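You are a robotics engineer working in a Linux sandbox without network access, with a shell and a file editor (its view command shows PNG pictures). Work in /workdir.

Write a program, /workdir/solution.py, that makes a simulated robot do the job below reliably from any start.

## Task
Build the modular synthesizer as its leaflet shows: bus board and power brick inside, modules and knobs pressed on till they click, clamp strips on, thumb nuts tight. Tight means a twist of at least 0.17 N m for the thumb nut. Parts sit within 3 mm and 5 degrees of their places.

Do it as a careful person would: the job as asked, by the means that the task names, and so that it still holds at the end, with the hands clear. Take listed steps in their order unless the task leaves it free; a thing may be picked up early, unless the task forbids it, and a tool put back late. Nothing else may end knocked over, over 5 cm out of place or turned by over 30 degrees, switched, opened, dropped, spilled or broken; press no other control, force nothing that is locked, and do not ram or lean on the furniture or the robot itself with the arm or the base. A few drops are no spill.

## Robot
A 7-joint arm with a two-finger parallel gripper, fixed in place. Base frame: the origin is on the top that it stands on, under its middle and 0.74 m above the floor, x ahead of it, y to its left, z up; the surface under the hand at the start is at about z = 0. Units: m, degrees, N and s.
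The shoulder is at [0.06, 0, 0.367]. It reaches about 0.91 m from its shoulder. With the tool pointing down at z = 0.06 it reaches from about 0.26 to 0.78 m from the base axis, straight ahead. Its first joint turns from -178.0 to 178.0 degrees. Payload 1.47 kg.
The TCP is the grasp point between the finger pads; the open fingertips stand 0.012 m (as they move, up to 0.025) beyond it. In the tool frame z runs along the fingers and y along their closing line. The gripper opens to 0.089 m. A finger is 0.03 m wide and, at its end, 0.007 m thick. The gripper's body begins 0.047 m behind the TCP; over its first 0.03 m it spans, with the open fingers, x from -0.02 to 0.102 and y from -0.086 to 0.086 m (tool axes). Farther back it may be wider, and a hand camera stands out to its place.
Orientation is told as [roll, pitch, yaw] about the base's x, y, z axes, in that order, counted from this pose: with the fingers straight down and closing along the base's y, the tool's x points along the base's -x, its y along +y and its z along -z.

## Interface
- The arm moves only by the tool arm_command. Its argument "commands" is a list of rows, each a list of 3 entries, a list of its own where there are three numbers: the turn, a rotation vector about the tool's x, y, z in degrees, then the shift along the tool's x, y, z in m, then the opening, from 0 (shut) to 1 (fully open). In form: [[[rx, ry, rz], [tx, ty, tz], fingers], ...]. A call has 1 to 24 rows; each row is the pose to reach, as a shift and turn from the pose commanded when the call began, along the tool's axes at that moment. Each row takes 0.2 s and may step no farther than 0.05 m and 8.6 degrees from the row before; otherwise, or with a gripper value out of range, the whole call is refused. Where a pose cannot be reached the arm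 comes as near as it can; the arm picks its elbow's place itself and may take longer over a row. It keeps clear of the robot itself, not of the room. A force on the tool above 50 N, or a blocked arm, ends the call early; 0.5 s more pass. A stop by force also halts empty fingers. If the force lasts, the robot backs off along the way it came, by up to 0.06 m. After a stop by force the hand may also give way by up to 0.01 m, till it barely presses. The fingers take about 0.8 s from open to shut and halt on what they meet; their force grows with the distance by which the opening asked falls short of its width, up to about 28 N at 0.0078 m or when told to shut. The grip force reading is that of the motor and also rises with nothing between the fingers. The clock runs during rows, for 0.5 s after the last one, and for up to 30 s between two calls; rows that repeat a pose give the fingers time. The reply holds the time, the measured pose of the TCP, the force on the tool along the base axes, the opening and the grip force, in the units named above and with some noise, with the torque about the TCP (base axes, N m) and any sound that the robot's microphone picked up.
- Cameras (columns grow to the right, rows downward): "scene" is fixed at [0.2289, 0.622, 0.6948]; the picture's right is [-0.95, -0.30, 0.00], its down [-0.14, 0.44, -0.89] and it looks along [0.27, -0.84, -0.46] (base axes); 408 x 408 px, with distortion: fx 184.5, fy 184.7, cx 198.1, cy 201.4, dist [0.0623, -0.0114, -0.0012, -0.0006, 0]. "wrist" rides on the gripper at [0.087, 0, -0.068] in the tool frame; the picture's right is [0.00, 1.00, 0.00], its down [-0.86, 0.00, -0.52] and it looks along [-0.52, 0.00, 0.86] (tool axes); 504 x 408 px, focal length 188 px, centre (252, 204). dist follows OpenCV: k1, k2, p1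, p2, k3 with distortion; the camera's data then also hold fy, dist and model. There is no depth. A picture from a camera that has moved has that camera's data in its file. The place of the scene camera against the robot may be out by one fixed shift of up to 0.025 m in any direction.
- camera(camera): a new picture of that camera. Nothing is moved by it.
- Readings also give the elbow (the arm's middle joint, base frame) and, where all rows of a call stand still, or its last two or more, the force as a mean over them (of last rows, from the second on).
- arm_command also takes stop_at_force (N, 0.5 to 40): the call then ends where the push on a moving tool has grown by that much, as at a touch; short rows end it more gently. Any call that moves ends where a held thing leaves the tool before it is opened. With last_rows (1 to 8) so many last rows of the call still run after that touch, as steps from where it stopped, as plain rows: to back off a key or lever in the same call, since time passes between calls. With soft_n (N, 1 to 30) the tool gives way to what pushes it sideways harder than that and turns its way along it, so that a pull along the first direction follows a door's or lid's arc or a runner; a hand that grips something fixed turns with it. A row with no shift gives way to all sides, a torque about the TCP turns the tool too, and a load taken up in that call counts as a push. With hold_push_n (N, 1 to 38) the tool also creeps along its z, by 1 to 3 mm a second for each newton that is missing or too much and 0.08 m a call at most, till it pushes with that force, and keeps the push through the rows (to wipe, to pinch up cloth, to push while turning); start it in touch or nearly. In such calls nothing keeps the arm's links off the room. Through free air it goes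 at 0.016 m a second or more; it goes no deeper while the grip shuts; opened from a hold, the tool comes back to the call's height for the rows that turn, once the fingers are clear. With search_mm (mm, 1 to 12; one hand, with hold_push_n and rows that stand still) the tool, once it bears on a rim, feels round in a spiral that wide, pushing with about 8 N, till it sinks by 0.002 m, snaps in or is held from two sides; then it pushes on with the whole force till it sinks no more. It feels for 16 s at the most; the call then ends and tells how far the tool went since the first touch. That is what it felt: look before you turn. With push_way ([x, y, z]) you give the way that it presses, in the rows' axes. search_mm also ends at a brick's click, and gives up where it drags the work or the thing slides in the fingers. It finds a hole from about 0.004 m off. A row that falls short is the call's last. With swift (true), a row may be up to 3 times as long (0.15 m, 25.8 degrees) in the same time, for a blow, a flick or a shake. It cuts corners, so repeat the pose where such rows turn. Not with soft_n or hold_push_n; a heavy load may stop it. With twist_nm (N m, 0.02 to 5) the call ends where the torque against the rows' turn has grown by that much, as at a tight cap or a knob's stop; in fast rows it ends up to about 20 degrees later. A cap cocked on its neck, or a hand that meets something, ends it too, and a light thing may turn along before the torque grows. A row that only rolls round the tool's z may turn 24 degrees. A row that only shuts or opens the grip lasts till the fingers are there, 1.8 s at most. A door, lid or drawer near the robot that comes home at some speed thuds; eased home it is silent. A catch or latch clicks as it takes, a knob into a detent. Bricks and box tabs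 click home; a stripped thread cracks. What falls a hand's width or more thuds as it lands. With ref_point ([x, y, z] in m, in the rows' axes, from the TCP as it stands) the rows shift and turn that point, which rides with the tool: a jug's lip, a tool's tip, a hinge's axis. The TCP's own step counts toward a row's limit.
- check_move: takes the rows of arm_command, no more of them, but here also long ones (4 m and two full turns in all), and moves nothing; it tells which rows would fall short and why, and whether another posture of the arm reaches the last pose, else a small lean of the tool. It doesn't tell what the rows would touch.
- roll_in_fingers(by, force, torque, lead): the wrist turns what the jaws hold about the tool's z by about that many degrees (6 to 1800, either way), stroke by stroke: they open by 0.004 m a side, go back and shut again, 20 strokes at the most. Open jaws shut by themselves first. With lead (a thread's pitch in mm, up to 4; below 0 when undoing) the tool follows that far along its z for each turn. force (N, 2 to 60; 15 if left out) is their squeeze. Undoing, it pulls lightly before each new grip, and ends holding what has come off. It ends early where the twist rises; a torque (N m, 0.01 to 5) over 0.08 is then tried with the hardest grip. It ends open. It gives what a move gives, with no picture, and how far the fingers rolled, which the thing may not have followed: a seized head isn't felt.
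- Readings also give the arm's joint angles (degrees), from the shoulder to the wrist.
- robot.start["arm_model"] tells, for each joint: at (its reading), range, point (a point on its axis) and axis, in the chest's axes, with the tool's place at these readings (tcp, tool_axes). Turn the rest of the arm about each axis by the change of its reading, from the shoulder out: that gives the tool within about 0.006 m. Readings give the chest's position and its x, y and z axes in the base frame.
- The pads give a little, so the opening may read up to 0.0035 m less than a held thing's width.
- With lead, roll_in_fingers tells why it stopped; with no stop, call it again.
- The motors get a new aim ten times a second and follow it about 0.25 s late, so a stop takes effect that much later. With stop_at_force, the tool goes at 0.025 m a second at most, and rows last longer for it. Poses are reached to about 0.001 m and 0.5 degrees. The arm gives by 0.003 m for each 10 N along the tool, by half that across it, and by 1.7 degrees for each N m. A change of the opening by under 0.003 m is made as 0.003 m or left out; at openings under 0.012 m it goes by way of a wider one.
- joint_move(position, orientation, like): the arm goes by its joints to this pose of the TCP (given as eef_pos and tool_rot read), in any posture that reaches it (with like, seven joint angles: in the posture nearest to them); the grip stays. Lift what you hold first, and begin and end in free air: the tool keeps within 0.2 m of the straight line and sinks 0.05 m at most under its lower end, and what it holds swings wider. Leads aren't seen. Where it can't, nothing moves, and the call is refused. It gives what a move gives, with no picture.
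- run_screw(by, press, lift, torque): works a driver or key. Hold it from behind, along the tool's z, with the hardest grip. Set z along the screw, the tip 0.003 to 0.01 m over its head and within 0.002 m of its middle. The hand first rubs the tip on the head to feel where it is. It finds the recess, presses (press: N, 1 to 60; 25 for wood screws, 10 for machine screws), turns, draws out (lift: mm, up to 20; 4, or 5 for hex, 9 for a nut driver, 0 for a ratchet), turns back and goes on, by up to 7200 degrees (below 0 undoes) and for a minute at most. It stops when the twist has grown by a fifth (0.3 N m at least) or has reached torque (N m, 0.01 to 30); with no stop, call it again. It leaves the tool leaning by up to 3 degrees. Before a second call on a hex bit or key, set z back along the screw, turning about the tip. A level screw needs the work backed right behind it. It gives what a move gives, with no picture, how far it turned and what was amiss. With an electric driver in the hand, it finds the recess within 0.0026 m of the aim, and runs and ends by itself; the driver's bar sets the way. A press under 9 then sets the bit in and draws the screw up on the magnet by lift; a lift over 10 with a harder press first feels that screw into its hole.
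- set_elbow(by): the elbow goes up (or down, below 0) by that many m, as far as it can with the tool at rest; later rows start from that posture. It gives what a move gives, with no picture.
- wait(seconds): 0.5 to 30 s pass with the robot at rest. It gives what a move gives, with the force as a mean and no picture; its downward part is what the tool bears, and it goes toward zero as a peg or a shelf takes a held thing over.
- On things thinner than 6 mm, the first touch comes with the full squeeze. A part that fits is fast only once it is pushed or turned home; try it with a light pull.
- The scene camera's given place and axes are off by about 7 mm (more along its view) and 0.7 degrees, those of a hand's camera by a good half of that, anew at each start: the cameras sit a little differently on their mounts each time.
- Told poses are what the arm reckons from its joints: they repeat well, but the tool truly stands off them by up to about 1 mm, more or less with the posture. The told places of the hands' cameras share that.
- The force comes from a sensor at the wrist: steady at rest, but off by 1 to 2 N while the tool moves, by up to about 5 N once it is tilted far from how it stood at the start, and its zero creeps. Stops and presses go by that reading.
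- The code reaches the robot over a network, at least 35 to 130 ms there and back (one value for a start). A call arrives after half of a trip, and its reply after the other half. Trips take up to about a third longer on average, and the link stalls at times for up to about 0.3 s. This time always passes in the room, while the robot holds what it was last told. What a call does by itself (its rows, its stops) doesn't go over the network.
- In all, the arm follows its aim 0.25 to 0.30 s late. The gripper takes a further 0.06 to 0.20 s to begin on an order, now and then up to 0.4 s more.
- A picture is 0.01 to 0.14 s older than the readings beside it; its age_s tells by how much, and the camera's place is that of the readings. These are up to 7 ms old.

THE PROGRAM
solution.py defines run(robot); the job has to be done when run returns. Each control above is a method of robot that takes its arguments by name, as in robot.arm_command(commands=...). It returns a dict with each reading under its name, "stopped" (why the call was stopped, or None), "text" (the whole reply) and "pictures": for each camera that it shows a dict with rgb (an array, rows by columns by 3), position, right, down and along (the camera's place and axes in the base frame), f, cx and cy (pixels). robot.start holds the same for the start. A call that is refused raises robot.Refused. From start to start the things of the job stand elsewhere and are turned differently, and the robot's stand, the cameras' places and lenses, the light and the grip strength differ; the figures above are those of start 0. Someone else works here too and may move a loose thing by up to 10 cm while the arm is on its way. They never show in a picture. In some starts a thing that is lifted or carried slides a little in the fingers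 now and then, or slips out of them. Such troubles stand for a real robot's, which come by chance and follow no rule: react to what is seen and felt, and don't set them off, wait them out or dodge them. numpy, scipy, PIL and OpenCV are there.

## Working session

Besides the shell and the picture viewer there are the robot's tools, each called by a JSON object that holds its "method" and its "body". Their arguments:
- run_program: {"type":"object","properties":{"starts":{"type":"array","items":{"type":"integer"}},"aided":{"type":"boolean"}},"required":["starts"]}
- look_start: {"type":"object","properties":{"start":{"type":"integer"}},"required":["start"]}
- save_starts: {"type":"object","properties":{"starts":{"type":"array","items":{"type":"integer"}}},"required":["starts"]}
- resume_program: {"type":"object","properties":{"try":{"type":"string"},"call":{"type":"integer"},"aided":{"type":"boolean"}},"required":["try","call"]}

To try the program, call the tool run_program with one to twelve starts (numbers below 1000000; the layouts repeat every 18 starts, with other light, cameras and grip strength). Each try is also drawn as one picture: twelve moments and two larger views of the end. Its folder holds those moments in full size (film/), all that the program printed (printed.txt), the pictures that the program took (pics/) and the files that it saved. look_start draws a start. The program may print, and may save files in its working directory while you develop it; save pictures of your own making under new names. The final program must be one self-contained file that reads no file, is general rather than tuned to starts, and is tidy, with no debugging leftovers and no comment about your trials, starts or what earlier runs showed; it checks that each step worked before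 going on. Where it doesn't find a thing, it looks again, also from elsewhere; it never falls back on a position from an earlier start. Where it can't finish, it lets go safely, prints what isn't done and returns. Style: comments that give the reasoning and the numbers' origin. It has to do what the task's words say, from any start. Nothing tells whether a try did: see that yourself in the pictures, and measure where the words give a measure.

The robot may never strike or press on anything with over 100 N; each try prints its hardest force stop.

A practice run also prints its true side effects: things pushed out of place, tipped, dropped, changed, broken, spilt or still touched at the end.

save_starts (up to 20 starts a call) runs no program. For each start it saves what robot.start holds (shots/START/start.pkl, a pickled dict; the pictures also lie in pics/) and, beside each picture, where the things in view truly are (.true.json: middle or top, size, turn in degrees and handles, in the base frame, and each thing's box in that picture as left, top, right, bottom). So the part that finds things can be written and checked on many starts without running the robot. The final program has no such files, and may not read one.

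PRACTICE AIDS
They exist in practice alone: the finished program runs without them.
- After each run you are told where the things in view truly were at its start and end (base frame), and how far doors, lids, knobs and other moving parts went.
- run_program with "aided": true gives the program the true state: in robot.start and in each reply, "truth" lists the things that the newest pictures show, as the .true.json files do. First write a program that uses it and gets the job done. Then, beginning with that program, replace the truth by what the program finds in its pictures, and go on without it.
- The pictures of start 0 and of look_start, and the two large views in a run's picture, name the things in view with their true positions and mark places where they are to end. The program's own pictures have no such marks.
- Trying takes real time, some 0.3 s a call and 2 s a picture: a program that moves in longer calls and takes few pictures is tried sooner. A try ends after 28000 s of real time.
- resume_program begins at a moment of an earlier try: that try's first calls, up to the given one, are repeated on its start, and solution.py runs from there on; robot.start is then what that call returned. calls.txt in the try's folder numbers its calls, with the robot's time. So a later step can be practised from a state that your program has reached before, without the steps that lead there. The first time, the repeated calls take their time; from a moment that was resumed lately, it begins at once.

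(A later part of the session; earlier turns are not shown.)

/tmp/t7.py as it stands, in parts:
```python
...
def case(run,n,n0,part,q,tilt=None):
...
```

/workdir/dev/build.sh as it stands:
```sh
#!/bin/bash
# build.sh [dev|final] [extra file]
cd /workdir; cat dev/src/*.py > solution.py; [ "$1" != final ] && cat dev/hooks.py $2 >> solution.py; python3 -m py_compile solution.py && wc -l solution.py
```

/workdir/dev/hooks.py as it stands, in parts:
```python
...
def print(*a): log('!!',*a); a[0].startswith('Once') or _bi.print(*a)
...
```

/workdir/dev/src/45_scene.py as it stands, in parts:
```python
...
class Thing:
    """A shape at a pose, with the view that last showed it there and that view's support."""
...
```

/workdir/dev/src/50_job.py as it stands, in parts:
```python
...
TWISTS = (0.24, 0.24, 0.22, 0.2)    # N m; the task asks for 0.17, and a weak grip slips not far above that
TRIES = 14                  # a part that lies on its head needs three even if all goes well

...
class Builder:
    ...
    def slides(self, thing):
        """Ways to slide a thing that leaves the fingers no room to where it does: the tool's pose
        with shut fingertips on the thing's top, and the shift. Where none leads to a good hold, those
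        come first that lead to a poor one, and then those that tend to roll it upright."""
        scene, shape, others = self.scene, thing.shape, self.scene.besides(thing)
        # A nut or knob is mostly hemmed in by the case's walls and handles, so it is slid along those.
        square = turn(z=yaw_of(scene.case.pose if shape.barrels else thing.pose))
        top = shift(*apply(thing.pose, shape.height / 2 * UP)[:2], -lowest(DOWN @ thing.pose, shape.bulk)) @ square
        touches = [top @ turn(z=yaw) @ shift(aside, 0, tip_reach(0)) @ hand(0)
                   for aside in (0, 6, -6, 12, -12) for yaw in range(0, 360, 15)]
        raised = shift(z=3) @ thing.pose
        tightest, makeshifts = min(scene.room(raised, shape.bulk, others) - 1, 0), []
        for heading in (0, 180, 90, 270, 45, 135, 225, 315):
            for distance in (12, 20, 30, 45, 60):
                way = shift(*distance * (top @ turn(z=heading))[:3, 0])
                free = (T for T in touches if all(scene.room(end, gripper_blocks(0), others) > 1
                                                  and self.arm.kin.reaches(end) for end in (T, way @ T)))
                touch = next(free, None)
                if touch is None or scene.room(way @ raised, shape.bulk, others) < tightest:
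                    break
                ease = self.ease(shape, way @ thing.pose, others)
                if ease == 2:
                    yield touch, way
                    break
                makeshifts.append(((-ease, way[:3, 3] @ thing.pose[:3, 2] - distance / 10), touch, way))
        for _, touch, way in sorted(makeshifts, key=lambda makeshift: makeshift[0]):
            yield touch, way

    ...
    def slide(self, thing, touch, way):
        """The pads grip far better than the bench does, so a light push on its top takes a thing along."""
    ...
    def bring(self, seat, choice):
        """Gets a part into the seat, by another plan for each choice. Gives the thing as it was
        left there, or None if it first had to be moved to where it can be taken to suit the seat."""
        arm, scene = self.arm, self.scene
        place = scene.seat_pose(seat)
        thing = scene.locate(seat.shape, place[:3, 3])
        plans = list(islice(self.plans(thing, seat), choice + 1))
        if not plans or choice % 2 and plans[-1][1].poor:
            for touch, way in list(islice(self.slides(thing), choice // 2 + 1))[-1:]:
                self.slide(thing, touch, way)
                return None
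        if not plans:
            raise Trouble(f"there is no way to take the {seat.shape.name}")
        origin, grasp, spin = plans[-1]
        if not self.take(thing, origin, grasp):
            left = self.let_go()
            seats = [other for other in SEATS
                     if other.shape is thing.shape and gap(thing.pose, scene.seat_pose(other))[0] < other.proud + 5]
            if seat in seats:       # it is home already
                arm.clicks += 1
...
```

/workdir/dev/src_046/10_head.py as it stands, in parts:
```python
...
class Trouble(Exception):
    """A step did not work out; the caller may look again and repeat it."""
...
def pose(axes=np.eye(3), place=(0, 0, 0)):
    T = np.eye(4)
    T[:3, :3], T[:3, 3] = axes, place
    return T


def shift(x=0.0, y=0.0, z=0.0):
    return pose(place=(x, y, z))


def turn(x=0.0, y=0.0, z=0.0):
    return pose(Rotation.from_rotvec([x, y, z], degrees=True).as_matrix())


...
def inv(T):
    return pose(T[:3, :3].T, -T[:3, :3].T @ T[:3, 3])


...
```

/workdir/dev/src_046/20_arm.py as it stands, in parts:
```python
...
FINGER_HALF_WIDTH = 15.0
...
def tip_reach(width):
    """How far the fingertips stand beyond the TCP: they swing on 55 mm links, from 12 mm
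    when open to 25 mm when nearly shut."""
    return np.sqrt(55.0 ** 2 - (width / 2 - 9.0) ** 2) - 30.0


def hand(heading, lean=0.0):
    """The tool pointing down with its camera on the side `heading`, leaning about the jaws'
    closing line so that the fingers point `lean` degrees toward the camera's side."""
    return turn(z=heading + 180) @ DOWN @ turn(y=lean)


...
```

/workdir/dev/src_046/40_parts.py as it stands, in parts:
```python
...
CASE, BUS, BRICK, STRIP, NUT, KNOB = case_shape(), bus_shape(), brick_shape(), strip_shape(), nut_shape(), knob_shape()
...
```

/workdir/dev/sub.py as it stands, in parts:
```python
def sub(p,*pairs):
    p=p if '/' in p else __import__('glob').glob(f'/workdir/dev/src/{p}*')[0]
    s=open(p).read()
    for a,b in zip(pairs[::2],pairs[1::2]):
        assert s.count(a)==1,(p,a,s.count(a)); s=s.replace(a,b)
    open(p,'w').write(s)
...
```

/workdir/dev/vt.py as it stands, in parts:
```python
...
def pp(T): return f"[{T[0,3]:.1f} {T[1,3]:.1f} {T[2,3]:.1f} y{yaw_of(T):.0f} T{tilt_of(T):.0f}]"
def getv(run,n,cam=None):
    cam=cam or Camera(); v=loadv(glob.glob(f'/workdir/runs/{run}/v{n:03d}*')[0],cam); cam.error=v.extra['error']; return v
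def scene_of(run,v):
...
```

```bash
cd /workdir && python3 - <<'EOF'
exec(open('dev/sub.py').read())
sub('50',
'''TRIES = 14                  # a part that lies on its head needs three even if all goes well''',
'''TRIES = 24                  # a part that lies hemmed in and on its head needs five even if all goes well''',
'''        touches = [top @ turn(z=yaw) @ shift(aside, 0, tip_reach(0)) @ hand(0)
                   for aside in (0, 6, -6, 12, -12) for yaw in range(0, 360, 15)]
''',
'''        # One that rolls goes only as far as the fingertips are long in that direction.
        stances = sorted(product((0, 6, -6, 12, -12), range(0, 360, 15)),
                         key=lambda stance: abs(stance[0]) - FINGER_HALF_WIDTH * abs(np.cos(np.radians(stance[1]))))
''',
'''        for heading in (0, 180, 90, 270, 45, 135, 225, 315):
''',
'''        for heading in (0, 180, 90, 270, 45, 135, 225, 315):
            touches = [top @ turn(z=heading + yaw) @ shift(aside, 0, tip_reach(0)) @ hand(0) for aside, yaw in stances]
''',
'''                self.slide(thing, touch, way)
                return None
''',
'''                self.slide(thing, touch, way)
                raise Trouble(f"the {seat.shape.name} lay hemmed in and was slid aside")
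''',
'''        left there, or None if it first had to be moved to where it can be taken to suit the seat."""''',
'''        left there, or None if it first had to be set down where it can be taken to suit the seat."""''')
EOF
cat dev/src/30_vision.py
```

```text
# ----------------------------------------------------------------------------------------------
# Seeing: wire models of the things are matched to the edges in the hand camera's pictures
# ----------------------------------------------------------------------------------------------

# What changes on stepping over an edge into a thing, as weights on relative red, green and blue.
# Weights that sum to zero see a hue and are blind to shadows.
ANY = (0, 0, 0)
BRIGHTER = (0.58, 0.58, 0.58)
DARKER = (-0.58, -0.58, -0.58)
GREENER = (-2.0, 2.4, -0.4)
GOLDEN = (1.05, 0.75, -1.8)
GOLD_ON_BLACK = (1.2, 0.4, -0.4)
BLACK_ON_GREEN = (0.3, -1.4, 0.0)

SEEN = 0.45     # least support of a thing that is there: about half of its edges are plain to see
LIKELY, SURE = 0.6, 0.7      # supports that chance likenesses seldom and hardly ever reach

# Middle and half width of the hue in degrees, then the least and most saturation.
COLOURS = {"red": (0, 16, 0.22, 1), "yellow": (43, 21, 0.42, 1), "blue": (221, 18, 0.33, 1),
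           "green": (135, 38, 0.27, 1), "brass": (42, 20, 0.42, 1), "grey": (0, 180, 0, 0.3),
           "black": (0, 180, 0, 0.45)}


def has_colour(rgb, name):
    hue, width, least, most = COLOURS[name]
    hsv = cv2.cvtColor(rgb.reshape(-1, 1, 3), cv2.COLOR_RGB2HSV).reshape(rgb.shape)
    return (np.abs(wrap(hsv[..., 0] - hue)) <= width) & (hsv[..., 1] >= least) & (hsv[..., 1] <= most)


class Shape:
    """Wire model of a thing, with its origin under its middle.

    Every edge sample is a row of seven vectors: its place, the edge's direction, the way into
    the thing, the colour key, the normals of the two faces that meet there, and a last one whose
    first entry says that the edge shows only where it is part of the outline."""

    def __init__(self, name, top, symmetry):
        self.name = name
        self.top = top              # height of the face that is searched for
        self.symmetry = symmetry    # the turn after which it looks the same; 0 if round
        self.samples = np.zeros((0, 7, 3))
        self.marks = np.zeros((0, 2, 3))        # places of print, and the step from each to plain ground
        self.blocks, self.solids = [], []       # both are in the hand's way, but only blocks hide edges
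        self.barrels, self.paints = [], []
        self.holds = []
        self.levels = (2.0,)        # heights at which it may be lying: table and tray floor are 0 and 4
        self.tilts = []             # for a tumbled part: the turns in which it is searched for
        self.guesses = []           # turns about its middle by which a first sighting may be wrong
        self.part = self            # the upright shape of the same part
        self.lies = [self]          # the shapes of all the ways in which the part may come to lie
        self.righting = None        # for a fallen part: the turn that brings it to the lie before
        self.proof = SEEN           # the support that it takes to believe in it
        self.rarity = 0.0           # by how much its support must beat that of the upright shape

    @cached_property
    def bulk(self):
        return np.array(self.blocks + self.solids)

    @property
    def height(self):
        return self.bulk[:, 1, 2].max()

    @cached_property
    def radius(self):
        return np.abs(self.bulk[:, :, :2]).max()

    def spins(self):
        """The turns about its axis that leave it looking the same."""
        return [turn(z=angle) for angle in range(0, 360, self.symmetry or 15)]

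    def joined(self, parts):
        """This shape with others set on it, each at a place and not turned."""
        whole = Shape(self.name, self.top, self.symmetry)
        whole.levels = self.levels
        for part, place in [(self, np.zeros(3))] + parts:
            whole.samples = np.concatenate([whole.samples, part.samples + np.eye(7)[:, :1] * place])
            whole.marks = np.concatenate([whole.marks, part.marks + np.eye(2)[:, :1] * place])
            whole.blocks += [block + place for block in part.blocks]
            whole.solids += [solid + place for solid in part.solids]
        return whole

    def laid(self, how, top, symmetry):
        """A shape made of barrels, turned by `how` through right angles and put on the ground."""
        shape = Shape(self.name, top, symmetry)
        how = shift(*-apply(how, self.height / 2 * UP)) @ how
        how = shift(z=-lowest(how, self.bulk)) @ how
        shape.samples = np.concatenate([self.samples[:, :6] @ how[:3, :3].T, self.samples[:, 6:]], 1)
        shape.samples[:, 0] += how[:3, 3]
        shape.samples[:, 3] = self.samples[:, 3]
        shape.solids = [np.sort(apply(how, solid), 0) for solid in self.solids]
        shape.barrels = [(how, *barrel[1:]) for barrel in self.barrels]
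        shape.paints = [(colour, apply(how, spots)) for colour, spots in self.paints]
        return shape

    def may_lie_as(self, fallen, righting=None, rarity=0.03):
        """A fallen part shows little more than an outline, and so needs better proof."""
        fallen.part, fallen.levels, fallen.righting = self, self.levels, righting
        fallen.proof, fallen.rarity = self.proof + 0.15, rarity
        self.lies.append(fallen)

    def _add(self, place, along, inward, key, face, other, outline=False):
        rows = np.broadcast_arrays(place, along, inward, key, face, other, (outline, 0, 0))
        self.samples = np.concatenate([self.samples, np.stack(rows, 1)])

    def edge(self, a, b, inward, key=ANY, face=UP, other=UP, outline=False, spacing=4.0):
        a, b = np.array(a, float), np.array(b, float)
        count = np.clip(round(norm(b - a) / spacing), 2, 18)    # or long edges would drown the details
        s = np.linspace(1.5, norm(b - a) - 1.5, count)[:, None]
        self._add(a + s * unit(b - a), unit(b - a), inward, key, face, other, outline)

    def rectangle(self, x, y, z, key=ANY, face=UP, **style):
        (x0, y0, _), (x1, y1, _) = box(x, y, 0)
        corners = np.array([(x0, y0, z), (x1, y0, z), (x1, y1, z), (x0, y1, z)])
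        for a, b in zip(corners, np.roll(corners, -1, 0)):
            inward = np.cross(UP, unit(b - a))
            self.edge(a, b, inward + 0.5 * (UP - face), key, face, -inward, **style)

    def cuboid(self, x, y, z, key, spacing=4.0):
        """A block that shows only by its outline."""
        (x0, y0, z0), (x1, y1, z1) = block = box(x, y, z)
        self.blocks.append(block)
        self.rectangle(x, y, z1, key, outline=True, spacing=spacing)
        self.rectangle(x, y, z0, key, -UP, outline=True, spacing=spacing)
        for px, sx in ((x0, -1), (x1, 1)):
            for py, sy in ((y0, -1), (y1, 1)):
                self.edge((px, py, z0), (px, py, z1), (-sx, -sy, 0), key, (sx, 0, 0), (0, sy, 0), True, spacing)

    def ring(self, x, y, z, radius, key=ANY, face=UP, rim=False, count=12):
        """A circle on a face, or a barrel's rim."""
        angle = np.arange(count) * 2 * np.pi / count
        out = np.stack([np.cos(angle), np.sin(angle), 0 * angle], 1)
        self._add((x, y, z) + radius * out, np.cross(UP, out), -out - rim * face, key, face, out if rim else face, rim)

    def barrel(self, radius, low, high, key):
        """An upright cylinder that shows only by its outline."""
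        self.barrels.append((np.eye(4), radius, low, high, key))
        self.solids.append(box(radius, radius, (low, high)))
        self.ring(0, 0, low, radius, key, -UP, True, round(2 * radius))
        self.ring(0, 0, high, radius, key, UP, True, round(2 * radius))

    def paint(self, colour, xs, ys, z):
        self.paints.append((colour, np.array([(x, y, z) for x in xs for y in ys], float)))

    def mark(self, xs, ys, z, step):
        self.marks = np.concatenate([self.marks, [((x, y, z), step) for x in xs for y in ys]])

    def bare(self, spots, eye):
        """The spots of paint that the eye can judge: not hidden, nor seen so flat that they mirror."""
        return spots[~blocked(eye, spots + 0.5 * UP, self.blocks) & (unit(eye - spots)[:, 2] > 0.45)]

    def seen_from(self, eye):
        """The edge samples that an eye at this place, in the thing's frame, can see."""
        rows = self.samples
        facing = (rows[:, 4:6] * (eye - rows[:, :1])).sum(2) > 0
        rows = rows[np.where(rows[:, 6, 0] > 0, facing[:, 0] != facing[:, 1], facing.any(1))]
        rows = rows[~blocked(eye, rows[:, 0], [b + [[0.4], [-0.4]] for b in self.blocks]), :4]
        for frame, radius, low, high, key in self.barrels:
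            x, y, z = apply(inv(frame), eye)
            if np.hypot(x, y) > 0.3 * abs(z) + radius:      # else its sides are a mere pixel or two long
                for angle in np.arctan2(y, x) + np.array([-1, 1]) * np.arccos(radius / np.hypot(x, y)):
                    out, axis = frame[:3, :3] @ (np.cos(angle), np.sin(angle), 0), frame[:3, 2]
                    rows = np.concatenate([rows, [[frame[:3, 3] + radius * out + s * axis, axis, -out, key]
                                                  for s in np.arange(low + 2, high - 1, 3)]])
        for frame, radius, low, high, _ in self.barrels[:-1]:       # each may hide the ones after it
            rays = apply(inv(frame), rows[:, 0] + np.arange(1, 16)[:, None, None] * unit(eye - rows[:, 0]))
            inside = (norm(rays[..., :2]) < radius - 0.4) & (np.abs(rays[..., 2] * 2 - low - high) < high - low - 0.8)
            rows = rows[~inside.any(0)]
        return rows


class Camera:
    """How the hand camera truly sits against its told pose; found by calibration."""

    def __init__(self):
        self.error = np.eye(4)


class View:
    """One picture of the hand camera, with the tool's pose and opening at that moment."""

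    def __init__(self, picture, camera, tool, width):
        self.image = np.asarray(picture["rgb"], np.float32)
        self.camera = camera
        axes = np.array([picture[name] for name in ("right", "down", "along")]).T
        self.told = pose(Rotation.from_matrix(axes).as_matrix(), np.array(picture["position"]) / MM)
        self.focal = picture["f"]
        self.centre = np.array([picture["cx"], picture["cy"]]) - 0.5    # pixel 0 spans 0 to 1
        self.cover = [(tool, gripper_blocks(width)[:-1])]     # poses and blocks that hide part of the view

    @property
    def pose(self):
        return self.told @ self.camera.error

    def behind(self, cover):
        """The same view with more of it hidden."""
        view = copy(self)
        view.cover = self.cover + cover
        return view

    def project(self, points, T=np.eye(4)):
        q = apply(inv(self.pose) @ T, points)
        return self.centre + self.focal * q[..., :2] / np.maximum(q[..., 2:], 1.0)

    def sample(self, pixels):
        grid = pixels.reshape(len(pixels), -1, 2).astype(np.float32)
        colours = cv2.remap(self.image, grid, None, cv2.INTER_CUBIC, borderMode=cv2.BORDER_REPLICATE)
        return np.clip(colours, 0, 255).reshape(pixels.shape[:-1] + (3,))

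    def shows(self, points, T=np.eye(4)):
        """Which points are inside the picture and not behind the gripper or other cover."""
        pixels = self.project(points, T)
        seen = ((pixels > 3) & (pixels < np.array(self.image.shape[1::-1]) - 4)).all(1)
        for frame, blocks in self.cover:
            eye = apply(inv(frame), self.pose[:3, 3])
            seen[seen] = ~blocked(eye, apply(inv(frame) @ T, points[seen]), blocks)
        return seen

    def edges(self, shape, T, reach):
        """Looks for each visible model edge within `reach` pixels along its normal. Gives the
        model points, their normals in the picture, the pixels found and how clear each edge is."""
        rows = shape.seen_from(apply(inv(T), self.pose[:3, 3]))
        rows = rows[self.shows(rows[:, 0], T)]
        if not len(rows):
            return np.zeros((0, 3)), np.zeros((0, 2)), np.zeros((0, 2)), np.zeros(0)
        points, keys = rows[:, 0], rows[:, 3]
        pixels = self.project(points, T)
        along = unit(self.project(points + rows[:, 1], T) - pixels)
        normal = along[:, ::-1] * (1, -1)
        normal *= np.sign(((self.project(points + rows[:, 2], T) - pixels) * normal).sum(1))[:, None]
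        s = np.arange(-np.ceil(2 * reach) - 3, np.ceil(2 * reach) + 4) / 2
        lines = pixels[:, None] + s[:, None] * normal[:, None]
        profile = sum(self.sample(lines + k * along[:, None]) for k in (-1.2, 0, 1.2)) / 3
        # Dividing by the local colour makes an edge in shadow count as much as one in the light;
        # the 15 grey levels keep the grain of black surfaces from counting.
        slope = (profile[:, 3:] - profile[:, :-3]) / (profile.mean(1, keepdims=True) + 15)
        s = (s[3:] + s[:-3]) / 2
        strength = np.where(keys.any(1)[:, None], (slope * keys[:, None]).sum(2), norm(slope))
        left, mid, right = strength[:, :-2], strength[:, 1:-1], strength[:, 2:]
        peak = np.where((mid >= left) & (mid > right), np.maximum(mid, 0), 0)
        best = (np.sqrt(peak) * np.exp(-(s[1:-1] / reach) ** 2)).argmax(1)
        pick = np.arange(len(best)), best
        bend = np.maximum(2 * mid[pick] - left[pick] - right[pick], 1e-6)
        offset = s[1:-1][best] + 0.25 * np.clip((right[pick] - left[pick]) / bend, -1, 1)
        clear = peak[pick] ** 2 / (peak[pick] ** 2 + 0.1 ** 2)
        return points, normal, pixels + offset[:, None] * normal, clear

    def support(self, shape, T):
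        """From 0 to 1: how well the picture bears out the shape at this pose."""
        points, normal, found, clear = self.edges(shape, T, 2.0)
        eye = apply(inv(T), self.pose[:3, 3])
        if len(points) < 12 or unit(eye)[2] < 0.4 and not (shape.barrels or shape.tilts):
            return 0.0      # a flat thing seen edge on is a mere line
        match = clear * np.exp(-(norm(found - self.project(points, T)) / 1.1) ** 4)
        # Edges of both main directions must match, or any straight rim would pass for a long thing.
        weights = (normal @ np.linalg.eigh(normal.T @ normal)[1]) ** 2 + 0.02
        score = np.sqrt(np.prod(match @ weights / weights.sum(0)))
        for colour, spots in shape.paints:
            spots = shape.bare(spots[self.shows(spots, T)], eye)
            if len(spots):
                score *= min(1.0, has_colour(self.sample(self.project(spots, T)), colour).mean() / 0.6)
        return score

    def ink(self, shape, T):
        """How much the shape's marks stand out from the ground beside them."""
        places, steps = shape.marks[:, 0], shape.marks[:, 1]
        eye = apply(inv(T), self.pose[:3, 3])
        seen = np.ones(len(places), bool)
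        for k in (-1, 0, 1):
            seen &= self.shows(places + k * steps, T) & ~blocked(eye, places + k * steps + 0.5 * UP, shape.bulk)
        if not seen.any():
            return 0.0
        before, on, after = (self.sample(self.project((places + k * steps)[seen], T)) for k in (-1, 0, 1))
        # The lesser of the two differences ignores the border of a shadow.
        return np.mean(np.minimum(norm(on - before), norm(on - after)) / (norm(on) + 25))

    def plan(self, T, half, step):
        """The plane z = 0 of the frame T as if seen square on, and which of it is in sight."""
        x, y = (np.arange(-round(h / step), round(h / step) + 1) * step for h in half)
        points = np.stack(np.broadcast_arrays(x[None], y[:, None], 0.0), 2)
        coarse = points[::3, ::3]
        seen = self.shows(coarse.reshape(-1, 3), T).reshape(coarse.shape[:2]).astype(np.float32)
        seen = cv2.resize(seen, points.shape[1::-1]) > 0.99
        return self.sample(self.project(points, T)), seen, points


def fit(views, shape, T, slack, reach=3.0, pivot=np.eye(4), camera=None):
    """Refines the pose T to match the edges in all views. `slack` holds how far it may be off along
    and about the axes of the pivot, a pose on the thing. With a camera, its error is fitted too.

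    Blur and shine make a thing look up to half a pixel larger or smaller, which for a nut or knob
    would mean 5 mm in distance. So these may be magnified by about that much in each view."""
    slack = np.r_[slack, (6, 6, 6, 0.7, 0.7, 0.7) if camera else (), [0.5 if shape.barrels else 0.001] * len(views)]
    probes = np.eye(6) * 0.01
    change = np.zeros(len(slack))
    for span in np.r_[np.geomspace(reach, 1.5, 4 + int(reach)), 1.5, 1.5]:
        matches = [(view, *view.edges(shape, T, span)) for view in views]
        rows, misses, weights = [], [], []
        for own, (view, points, normal, found, clear) in zip(np.eye(len(views)), matches):
            pixels, whole = view.project(points, T), view.project(shape.samples[:, 0], T)
            zoom = ((pixels - whole.mean(0)) * normal).sum(1) / max(norm(whole.std(0)), 1)
            frames = [T @ pivot @ nudge(probe) @ inv(pivot) for probe in probes]
            if camera:
                frames += [view.pose @ nudge(-probe) @ inv(view.pose) @ T for probe in probes]
            moves = [((view.project(points, F) - pixels) * normal).sum(1) / 0.01 for F in frames]
            rows.append(np.c_[np.transpose(moves), np.outer(zoom, own)])
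            misses.append(((found - pixels) * normal).sum(1))
            weights.append(clear)
        J, miss, clear = np.concatenate(rows), np.concatenate(misses), np.concatenate(weights)
        step = np.zeros(len(slack))
        for scale in span * np.array([0.8, 0.5, 0.35]):
            weight = clear / (1 + ((miss - J @ step) / scale) ** 2) / scale ** 2
            step = np.linalg.solve(J.T * weight @ J + np.diag(slack ** -2.0),
                                   J.T @ (weight * miss) - change / slack ** 2)
        change[:-len(views)] += step[:-len(views)]
        T = T @ pivot @ nudge(step[:6]) @ inv(pivot)
        if camera:
            camera.error = camera.error @ nudge(step[6:12])
    return T


def pattern(shape, T, eye, level):
    """The edges of a thing at T as the eye sees them on this level, told in complex numbers: their
    places, their normals and their colour keys, and the spots of each paint. Of a thing that lies
    flat only the upper edges are taken, which look the same from anywhere."""
    eye = eye if shape.tilts else apply(T, 1e5 * UP + (1, 2, 0))

    def mapped(points):
        rays = apply(T, points) - eye
        return (eye + rays * (level - eye[2]) / rays[:, 2:] - T[:3, 3])[:, :2] @ (1, 1j)

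    rows = shape.seen_from(apply(inv(T), eye))
    if not shape.tilts:
        rows = rows[(np.abs(rows[:, 0, 2] - shape.top) < (13 if shape.barrels else 2.5)) & (np.abs(rows[:, 1, 2]) < 0.8)]
    places = mapped(rows[:, 0])
    normals = 1j * (mapped(rows[:, 0] + rows[:, 1]) - places)
    normals *= np.sign(((mapped(rows[:, 0] + rows[:, 2]) - places) * normals.conj()).real)
    paints = [mapped(shape.bare(spots, apply(inv(T), eye))) for _, spots in shape.paints]
    return places, normals, rows[:, 3], paints


def sightings(view, shape, centre, radius, ground, count):
    """Poses near `centre` at which the shape might rest on the height `ground`, best first.

    The picture is mapped on the level of the shape's upper edges. There those edges are a rigid
    pattern, so all places are tried at once by correlation, for one turn after the other."""
    level, size = ground + shape.top, norm(shape.samples[:, 0, :2]).max()
    step = max((view.pose[2, 3] - level) / view.focal, size / 60, radius / 160)
    border, middle = int((size + 40 * bool(shape.tilts)) / step) + 2, int(radius / step)
    image, seen, grid = view.plan(shift(centre[0], centre[1], level), [(border + middle) * step] * 2, step)
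    smooth = cv2.GaussianBlur(image, (0, 0), 0.7)
    scale = seen[..., None] / (cv2.GaussianBlur(image, (0, 0), 2.5) + 15)
    slope = (cv2.Sobel(smooth, -1, 1, 0) + 1j * cv2.Sobel(smooth, -1, 0, 1)) * scale / 4
    # Gradients are complex numbers. Squared, they no longer tell which side is the brighter.
    # For each colour key there are 16 maps: how clear an edge is at each of 16 bearings.
    maps = {}
    for key in set(map(tuple, shape.samples[:, 3])):
        field = slope @ key if any(key) else (slope ** 2).sum(2)
        field = field / (np.abs(field) + (0.12 if any(key) else 0.12 ** 2))
        maps[key] = [cv2.GaussianBlur(np.maximum((field * bearing).real, 0).astype(np.float32), (0, 0), 0.8)
                     for bearing in np.exp(-2j * np.pi * np.arange(16) / 16)]
    masks = [(has_colour(smooth, colour) & seen).astype(np.float32) for colour, _ in shape.paints]
    grid = grid[border:-border, border:-border]

    def mean_over(layers, places):
        corners = np.round([places.imag / step, places.real / step]).astype(int).clip(-border, border) + border
        total = np.zeros(grid.shape[:2], np.float32)
        for layer, row, column in zip(layers, *corners):
            total += layer[row:row + len(total), column:column + len(total)]
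        return total / len(places)

    found = []
    for tilt in shape.tilts or [np.eye(4)]:
        rest = shift(centre[0], centre[1], ground - lowest(tilt, shape.bulk))
        best, best_yaw = np.zeros(grid.shape[:2]), np.zeros(grid.shape[:2])
        for yaw in np.arange(0, 180, np.degrees(2.2 * step / size)) if shape.symmetry else [0]:
            places, normals, keys, paints = pattern(shape, rest @ turn(z=yaw) @ tilt, view.pose[:3, 3], level)
            score = 1.0
            for mask, spots in zip(masks, paints):
                score = score * (np.minimum(1, mean_over([mask] * len(spots), spots) / 0.6) if len(spots) else 1)
            if np.max(score) > 0.5:
                bearings = np.round(np.angle(normals ** np.where(keys.any(1), 1, 2)) * 8 / np.pi).astype(int) % 16
                score = score * mean_over([maps[tuple(key)][k] for key, k in zip(keys, bearings)], places)
                best_yaw[score > best] = yaw
                best = np.maximum(best, score)
        best[norm(grid) > radius] = 0
        for _ in range(count):
            at = np.unravel_index(best.argmax(), best.shape)
            if best[at] > 0.15:
                found.append((best[at], shift(*grid[at][:2]) @ rest @ turn(z=best_yaw[at]) @ tilt))
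            offsets = np.abs((grid - grid[at]) @ turn(z=best_yaw[at])[:3, :2])
            best[(offsets < 0.5 * shape.bulk[:, 1, :2].max(0) + 10).all(2)] = 0
    return [T for _, T in sorted(found, key=lambda item: -item[0])[:count + len(shape.tilts)]]


def support(views, shape, T):
    return min(view.support(shape, T) for view in views)


def settle(views, shape, T, reach=4.0, untouched=False):
    """The pose near T that suits the views best, and its support. A thing is taken to lie flat
    unless a tilted pose does clearly better, as a small tilt is easily read into the grain. Into
    a nut or knob even a large one is, so they count as flat unless they have fallen and nothing else fits."""
    yaw = 15 if shape.symmetry else 0.01
    middle = shift(z=shape.top)

    def best(starts, slack):
        return max((fit(views, shape, start, slack, reach, middle) for start in starts),
                   key=lambda found: support(views, shape, found))

    guesses = [np.eye(4)] + shape.guesses + shape.tilts * (len(views) > 1)
    starts = [levelled(T @ middle) @ guess @ inv(middle) for guess in guesses]
    flat = best([start for start in starts if tilt_of(start) < 1], (10, 10, 5, 0.01, 0.01, yaw))
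    T = best([T if tilt_of(T) > 1 else flat] + [start for start in starts if tilt_of(start) > 1], (10, 10, 10, 15, 15, yaw))
    plain = support(views, shape, flat)
    gain = support(views, shape, T) - plain
    if gain < 0.05 or shape.barrels and (untouched or plain > SEEN or gain < 0.15 or tilt_of(T) < 15):
        T = flat
    if len(shape.marks):    # it looks alike both ways round but for its marks
        T = max((T, T @ turn(z=180)), key=lambda way: sum(view.ink(shape, way) for view in views))
    return T, support(views, shape, T)


def overlap(shape_a, A, shape_b, B):
    """Whether two things would fill the same space if they stood at the same height."""
    return clearance(grounded(A), shape_a.bulk, grounded(B), shape_b.bulk) < -1.5


def detect(view, shape, centre, radius, count, levels=None):
    """Where the view shows things of this shape round the centre: (pose, support), best first."""
    found = []
    tries = [settle([view], shape, T) for level in levels or shape.levels
             for T in sightings(view, shape, centre, radius, level, count)]
    for T, score in sorted(tries, key=lambda item: -item[1]):
        whole = view.shows(shape.samples[:, 0], T).mean() > 0.75    # a few edges fit almost anywhere
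        if score > shape.proof and whole and not any(overlap(shape, T, shape, other) for other, _ in found):
            found.append((T, score))
    return found
```

```bash
cd /workdir && dev/build.sh dev && cp -r dev/src dev/src_047 && awk 'length>130' dev/src/*.py | wc -l && df -h /workdir | tail -1 && ls
```

```text
2029 solution.py
0
/dev/vda        252G   16G   67G  19% /
__pycache__
dev
pics
runs
shots
solution.py
start0
v
```

```bash
cd /workdir && cat dev/vt.py; ls runs | tail -15; grep -n "slid" runs/046_*/log.txt | head -8
```

```text
import glob,pickle,time,json,sys
for _f in sorted(glob.glob('/workdir/dev/src/[0-9]*.py')): exec(compile(open(_f).read(),_f,'exec'))
np.set_printoptions(precision=2, suppress=True, linewidth=200)
def loadv(f,cam):
    d=pickle.load(open(f,'rb')); p=dict(d['pic']); p['rgb']=cv2.imdecode(p['rgb'],1)
    v=View(p,cam,d['tool'],d['width']); v.tag=d['tag']; v.truth=d.get('truth'); v.file=f; v.extra=d; return v
def loadrun(run,cam=None):
    cam=cam or Camera(); return [loadv(f,cam) for f in sorted(glob.glob(run+'/v[0-9]*.pkl'))],cam
def truth(start):
    tr={}
    for t in json.load(open(f'/workdir/shots/{start%18}/pics/000_scene.true.json'))['things']:
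        tr.setdefault(t['name'].split()[0],[]).append(shift(*np.array(t['centre'])*1000)@turn(z=t['yaw'])@shift(z=-t['size'][2]*500))
    return tr
def draw(v,items,sc=3,crop=None,gam=1.4):
    im=cv2.resize((255*(v.image/255)**(1/gam)).astype(np.uint8),None,fx=sc,fy=sc,interpolation=cv2.INTER_CUBIC)
    for shape,T in items:
        P,n,f,c=v.edges(shape,T,2.0); u=v.project(P,T)
        for a,b,k in zip(u,f,c):
            good=k>0.5 and norm(a-b)<1
            cv2.circle(im,tuple(np.round(((a+0.5)*sc-0.5)*8).astype(int)),8,(0,255,255) if good else (255,0,255),-1,cv2.LINE_AA,3)
    if crop:
        c=(v.project(np.array([0,0,items[0][0].top/2]),items[0][1])*sc).astype(int); im=cv2.getRectSubPix(im,crop,tuple(map(float,c)))
    return im
def sheet(ims,cols,out='/workdir/v/a.png'):
    w=max(i.shape[1] for i in ims); h=max(i.shape[0] for i in ims); M=np.zeros((h*((len(ims)+cols-1)//cols),w*cols,3),np.uint8)
    for k,i in enumerate(ims): M[h*(k//cols):h*(k//cols)+i.shape[0],w*(k%cols):w*(k%cols)+i.shape[1]]=i
    cv2.imwrite(out,M[:,:,::-1])
def geofit(make,g,obs,names,prior=1.5,iters=4):
    """fit geometry numbers g[names] of make(g) on obs=[(views,T,slack,cam)], alternating with poses"""
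    g=dict(g); g0=dict(g)
    for it in range(iters):
        S=make(g); A=[];B=[]; Sd=[make({**g,n:g[n]+0.002}) for n in names]; H=np.eye(len(names))/prior**2; r=-np.array([g[n]-g0[n] for n in names])/prior**2
        for k,(views,T,slack,cam) in enumerate(obs):
            T=fit(views,S,T,slack,2.5,camera=cam); obs[k]=(views,T,slack,cam); Js=[];ms=[];ws=[]
            for v in views:
                P,n,f,c=v.edges(S,T,2.0); u=v.project(P,T); m=((f-u)*n).sum(1); eye=apply(inv(T),v.pose[:3,3])
                cols=[]
                for D in Sd:
                    Q=D.seen_from(eye)[:,0]; d=norm(P[:,None]-Q[None]); Q=Q[d.argmin(1)]; Q=np.where(d.min(1)[:,None]<0.02,Q,P)
                    cols.append(((v.project(Q,T)-u)*n).sum(1)/0.002)
                for p in np.eye(6)*.01: cols.append(((v.project(P,T@nudge(p))-u)*n).sum(1)/.01)
                Js.append(np.stack(cols,1)); ms.append(m); ws.append(c/(1+(m/0.5)**2)/0.25)
            J,m,w=map(np.concatenate,(Js,ms,ws)); N=len(names); F=J.T*w@J; b=J.T@(w*m); F[N:,N:]+=np.diag(np.array(slack,float)**-2)
            K=F[:N,N:]@np.linalg.inv(F[N:,N:]); H+=F[:N,:N]-K@F[N:,:N]; r+=b[:N]-K@b[N:]
        st=np.linalg.solve(H,r)
        for n,s in zip(names,st): g[n]=round(float(g[n]+s),2)
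    return g
def things(v):
    t=v.truth or []; return t['things'] if isinstance(t,dict) else t
def nm(s): return s.name[:3]+('','/side/','/head/')[s.part.lies.index(s)]
def pp(T): return f"[{T[0,3]:.1f} {T[1,3]:.1f} {T[2,3]:.1f} y{yaw_of(T):.0f} T{tilt_of(T):.0f}]"
def getv(run,n,cam=None):
    cam=cam or Camera(); v=loadv(glob.glob(f'/workdir/runs/{run}/v{n:03d}*')[0],cam); cam.error=v.extra['error']; return v
def scene_of(run,v):
    d=pickle.load(open('/workdir/shots/0/start.pkl','rb')); B=Builder(type('R',(),dict(start=d))); sc=B.scene; sc.camera=v.camera; sc.mount=inv(v.extra["tool"])@v.pose
    sc.bench=v.extra['case']; sc.case=Thing(CASE,sc.bench); sc.set_built([SEATS[k] for k in v.extra['built']])
    for f in sorted(glob.glob(f'/workdir/runs/{run}/v0*survey.pkl'))[:3]:
        w=loadv(f,v.camera); sc.overviews.append(w)
        for x,y,_ in NEAR_BY:
            c=apply(w.extra['case'],(x,y,10))
            if norm(c[:2]-w.pose[:2,3])<220:
                for S in TRAYS:
                    for T,s in detect(w,S,c,110,1):
                        if s>SURE: sc.stores[S]=Thing(S,grounded(T),w,s)
    return B,sc
042_start169
043_start160
044_start160
045_start146
045_start147
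045_start151
045_start153
045_start154
045_start157
046_start146
046_start147
046_start150
046_start151
046_start154
046_start157
runs/046_start146/log.txt:454: 657.5 slid thu [350.5 -108.8 42.5 y-0.0] [350.5 -96.8 4.0 y-135.3]
runs/046_start146/log.txt:470: 690.6 slid thu [350.4 -108.7 42.5 y-0.0] [350.3 -96.7 4.0 y-135.3]
runs/046_start146/log.txt:660:1078.7 slid thu [-21.3 -19.3 84.5 y-165.0] [-30.9 -37.4 46.1 y-135.3]
runs/046_start146/log.txt:1017:1633.9 slid kno/side/ [20.5 -27.6 93.7 y90.0] [20.6 32.4 49.7 y-119.9]
runs/046_start146/log.txt:1070:1771.2 slid kno/head/ [-140.8 155.4 40.7 y15.0] [-152.7 155.5 -0.5 y-135.2]
runs/046_start146/log.txt:1120:1912.9 slid kno/head/ [-152.4 154.7 40.7 y15.0] [-164.3 154.8 -0.6 y-135.2]
runs/046_start146/log.txt:1133:1951.2 slid kno/head/ [150.1 -64.3 92.0 y-0.0] [148.9 -66.0 48.4 y-134.4 T15.1]
runs/046_start146/log.txt:1154:2002.9 slid kno/side/ [157.7 -42.4 44.0 y-0.0] [151.8 17.6 0.0 y178.7]
```

```bash
cd /workdir && grep -n -B14 -A3 "1633.9 slid" runs/046_start146/log.txt | cut -c1-200; cat > dev/sl.py <<'EOF'
exec(open('/workdir/dev/vt.py').read())
run='046_start146'; n=int(sys.argv[1])
v=getv(run,n); B,sc=scene_of(run,v)
T=sc.case.pose@shift(20.6,-27.6,49.7)@turn(z=-119.9)
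t=Thing(KNOB.lies[1],T,v); sc.loose=[t]
t0=time.time()
for touch,way in islice(B.slides(t),3): print(pp(inv(sc.case.pose)@touch),(inv(sc.case.pose)[:3,:3]@way[:3,3]),time.time()-t0)
EOF
n=$(grep -B14 "1633.9 slid" runs/046_start146/log.txt | grep -o " v[0-9]* " | tail -1 | tr -d ' v'); python3 dev/sl.py $n
```

```text
1003-1592.3 note kno/side/0.69[20.5 -21.9 52.0 y104.2] kno/side/0.66[-129.3 -63.5 48.4 y89.0] kno/side/0.64[113.3 53.4 52.6 y-174.5] kno/side/0.61[7.9 -121.6 2.1 y-92.6] kno/side/0.60[159.1 -85.6 -0.4
1004-1599.5    #676 arm_6 [54.0 -10.7 141.7 y141.8 T30.1] F [0.2, -0.8, 0.1] w 22.8 [  5  21 -20 124  10  66  58] 
1005-1599.5    #677 v185 locate encoder knob tilt 180 [99.9 -103.3 8.8 y104.8] encoder knob tilt 86 [149.6 -42.7 9.9 y-81.2]
1006-1599.5 confirm kno/side/ False 181 [0.69, 0.47] [49.0 37.8 51.7 y86.2] moved [0. 0.]
1007-1599.5 note kno/side/0.73[21.5 -28.7 48.2 y-117.4] kno/side/0.63[41.4 -36.6 48.9 y-89.0] kno/side/0.61[26.5 91.7 4.3 y90.2]
1008-1610.0    #678 arm_6 [35.0 -63.7 143.1 y163.2 T30.0] F [-0.1, -1.1, 0.4] w 22.8 [  5  27 -14 114   8  71  43] 
1009-1610.0    #679 v186 locate encoder knob tilt 180 [99.9 -103.3 8.8 y104.8] encoder knob tilt 86 [149.6 -42.7 9.9 y-81.2]
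1010-1610.0 confirm kno/side/ True 185 [0.63, 0.67] [20.6 -27.6 49.7 y-119.9] moved [2.1 2.5]
1011-1623.7    #680 arm_17 [19.8 -27.8 125.5 y90.2] F [0.1, -1.0, 0.3] w 0.0 [ 17  10 -28 145  12  26 113] 
1012-1627.1    #681 arm_18 [20.1 -27.4 92.2 y90.2] F [0.1, -1.0, 0.7] w 0.0 [ 14  17 -23 145  19  21 107] stopped in row 13: TOUCH
1013-1627.1 lowered True off [ 0.14 -0.46 -1.56]
1014-1628.3    #682 arm_3 hold_p=4 [19.8 -27.1 92.1 y90.1] F [-1.8, -1.2, 5.5] w 0.0 [ 13  17 -23 145  19  21 107] 
1015-1633.1    #683 arm_21 hold_p=4 [20.9 33.0 79.6 y89.7 T0.4] F [-0.3, -0.9, 0.4] w 0.0 [  7  16 -23 150  22  17  98] 
1016-1633.9    #684 arm_1 [20.4 32.7 112.4 y89.8] F [-0.1, -1.0, 0.2] w 0.0 [ 12   9 -31 151  12  22 105] 
1017:1633.9 slid kno/side/ [20.5 -27.6 93.7 y90.0] [20.6 32.4 49.7 y-119.9]
1018-1637.0    #685 arm_12 [-35.4 -27.3 207.2 y127.2 T30.0] F [0.1, -1.0, 0.3] w 0.0 [  2  28 -23 101  10  83  70] 
1019-1637.0    #686 v187 locate encoder knob tilt 180 [99.9 -103.3 8.8 y104.8]
1020-1637.0 confirm kno/side/ False  [0.0] [20.6 32.4 49.7 y-119.9] moved [0. 0.]
[20.5 -27.6 93.8 y90 T180] [-0.   60.    0.07] 4.575633764266968
[26.5 -27.6 93.8 y-0 T180] [60.   -0.    0.14] 4.575884103775024
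[20.5 -27.6 93.8 y90 T180] [-0.   45.    0.05] 4.575986385345459
```

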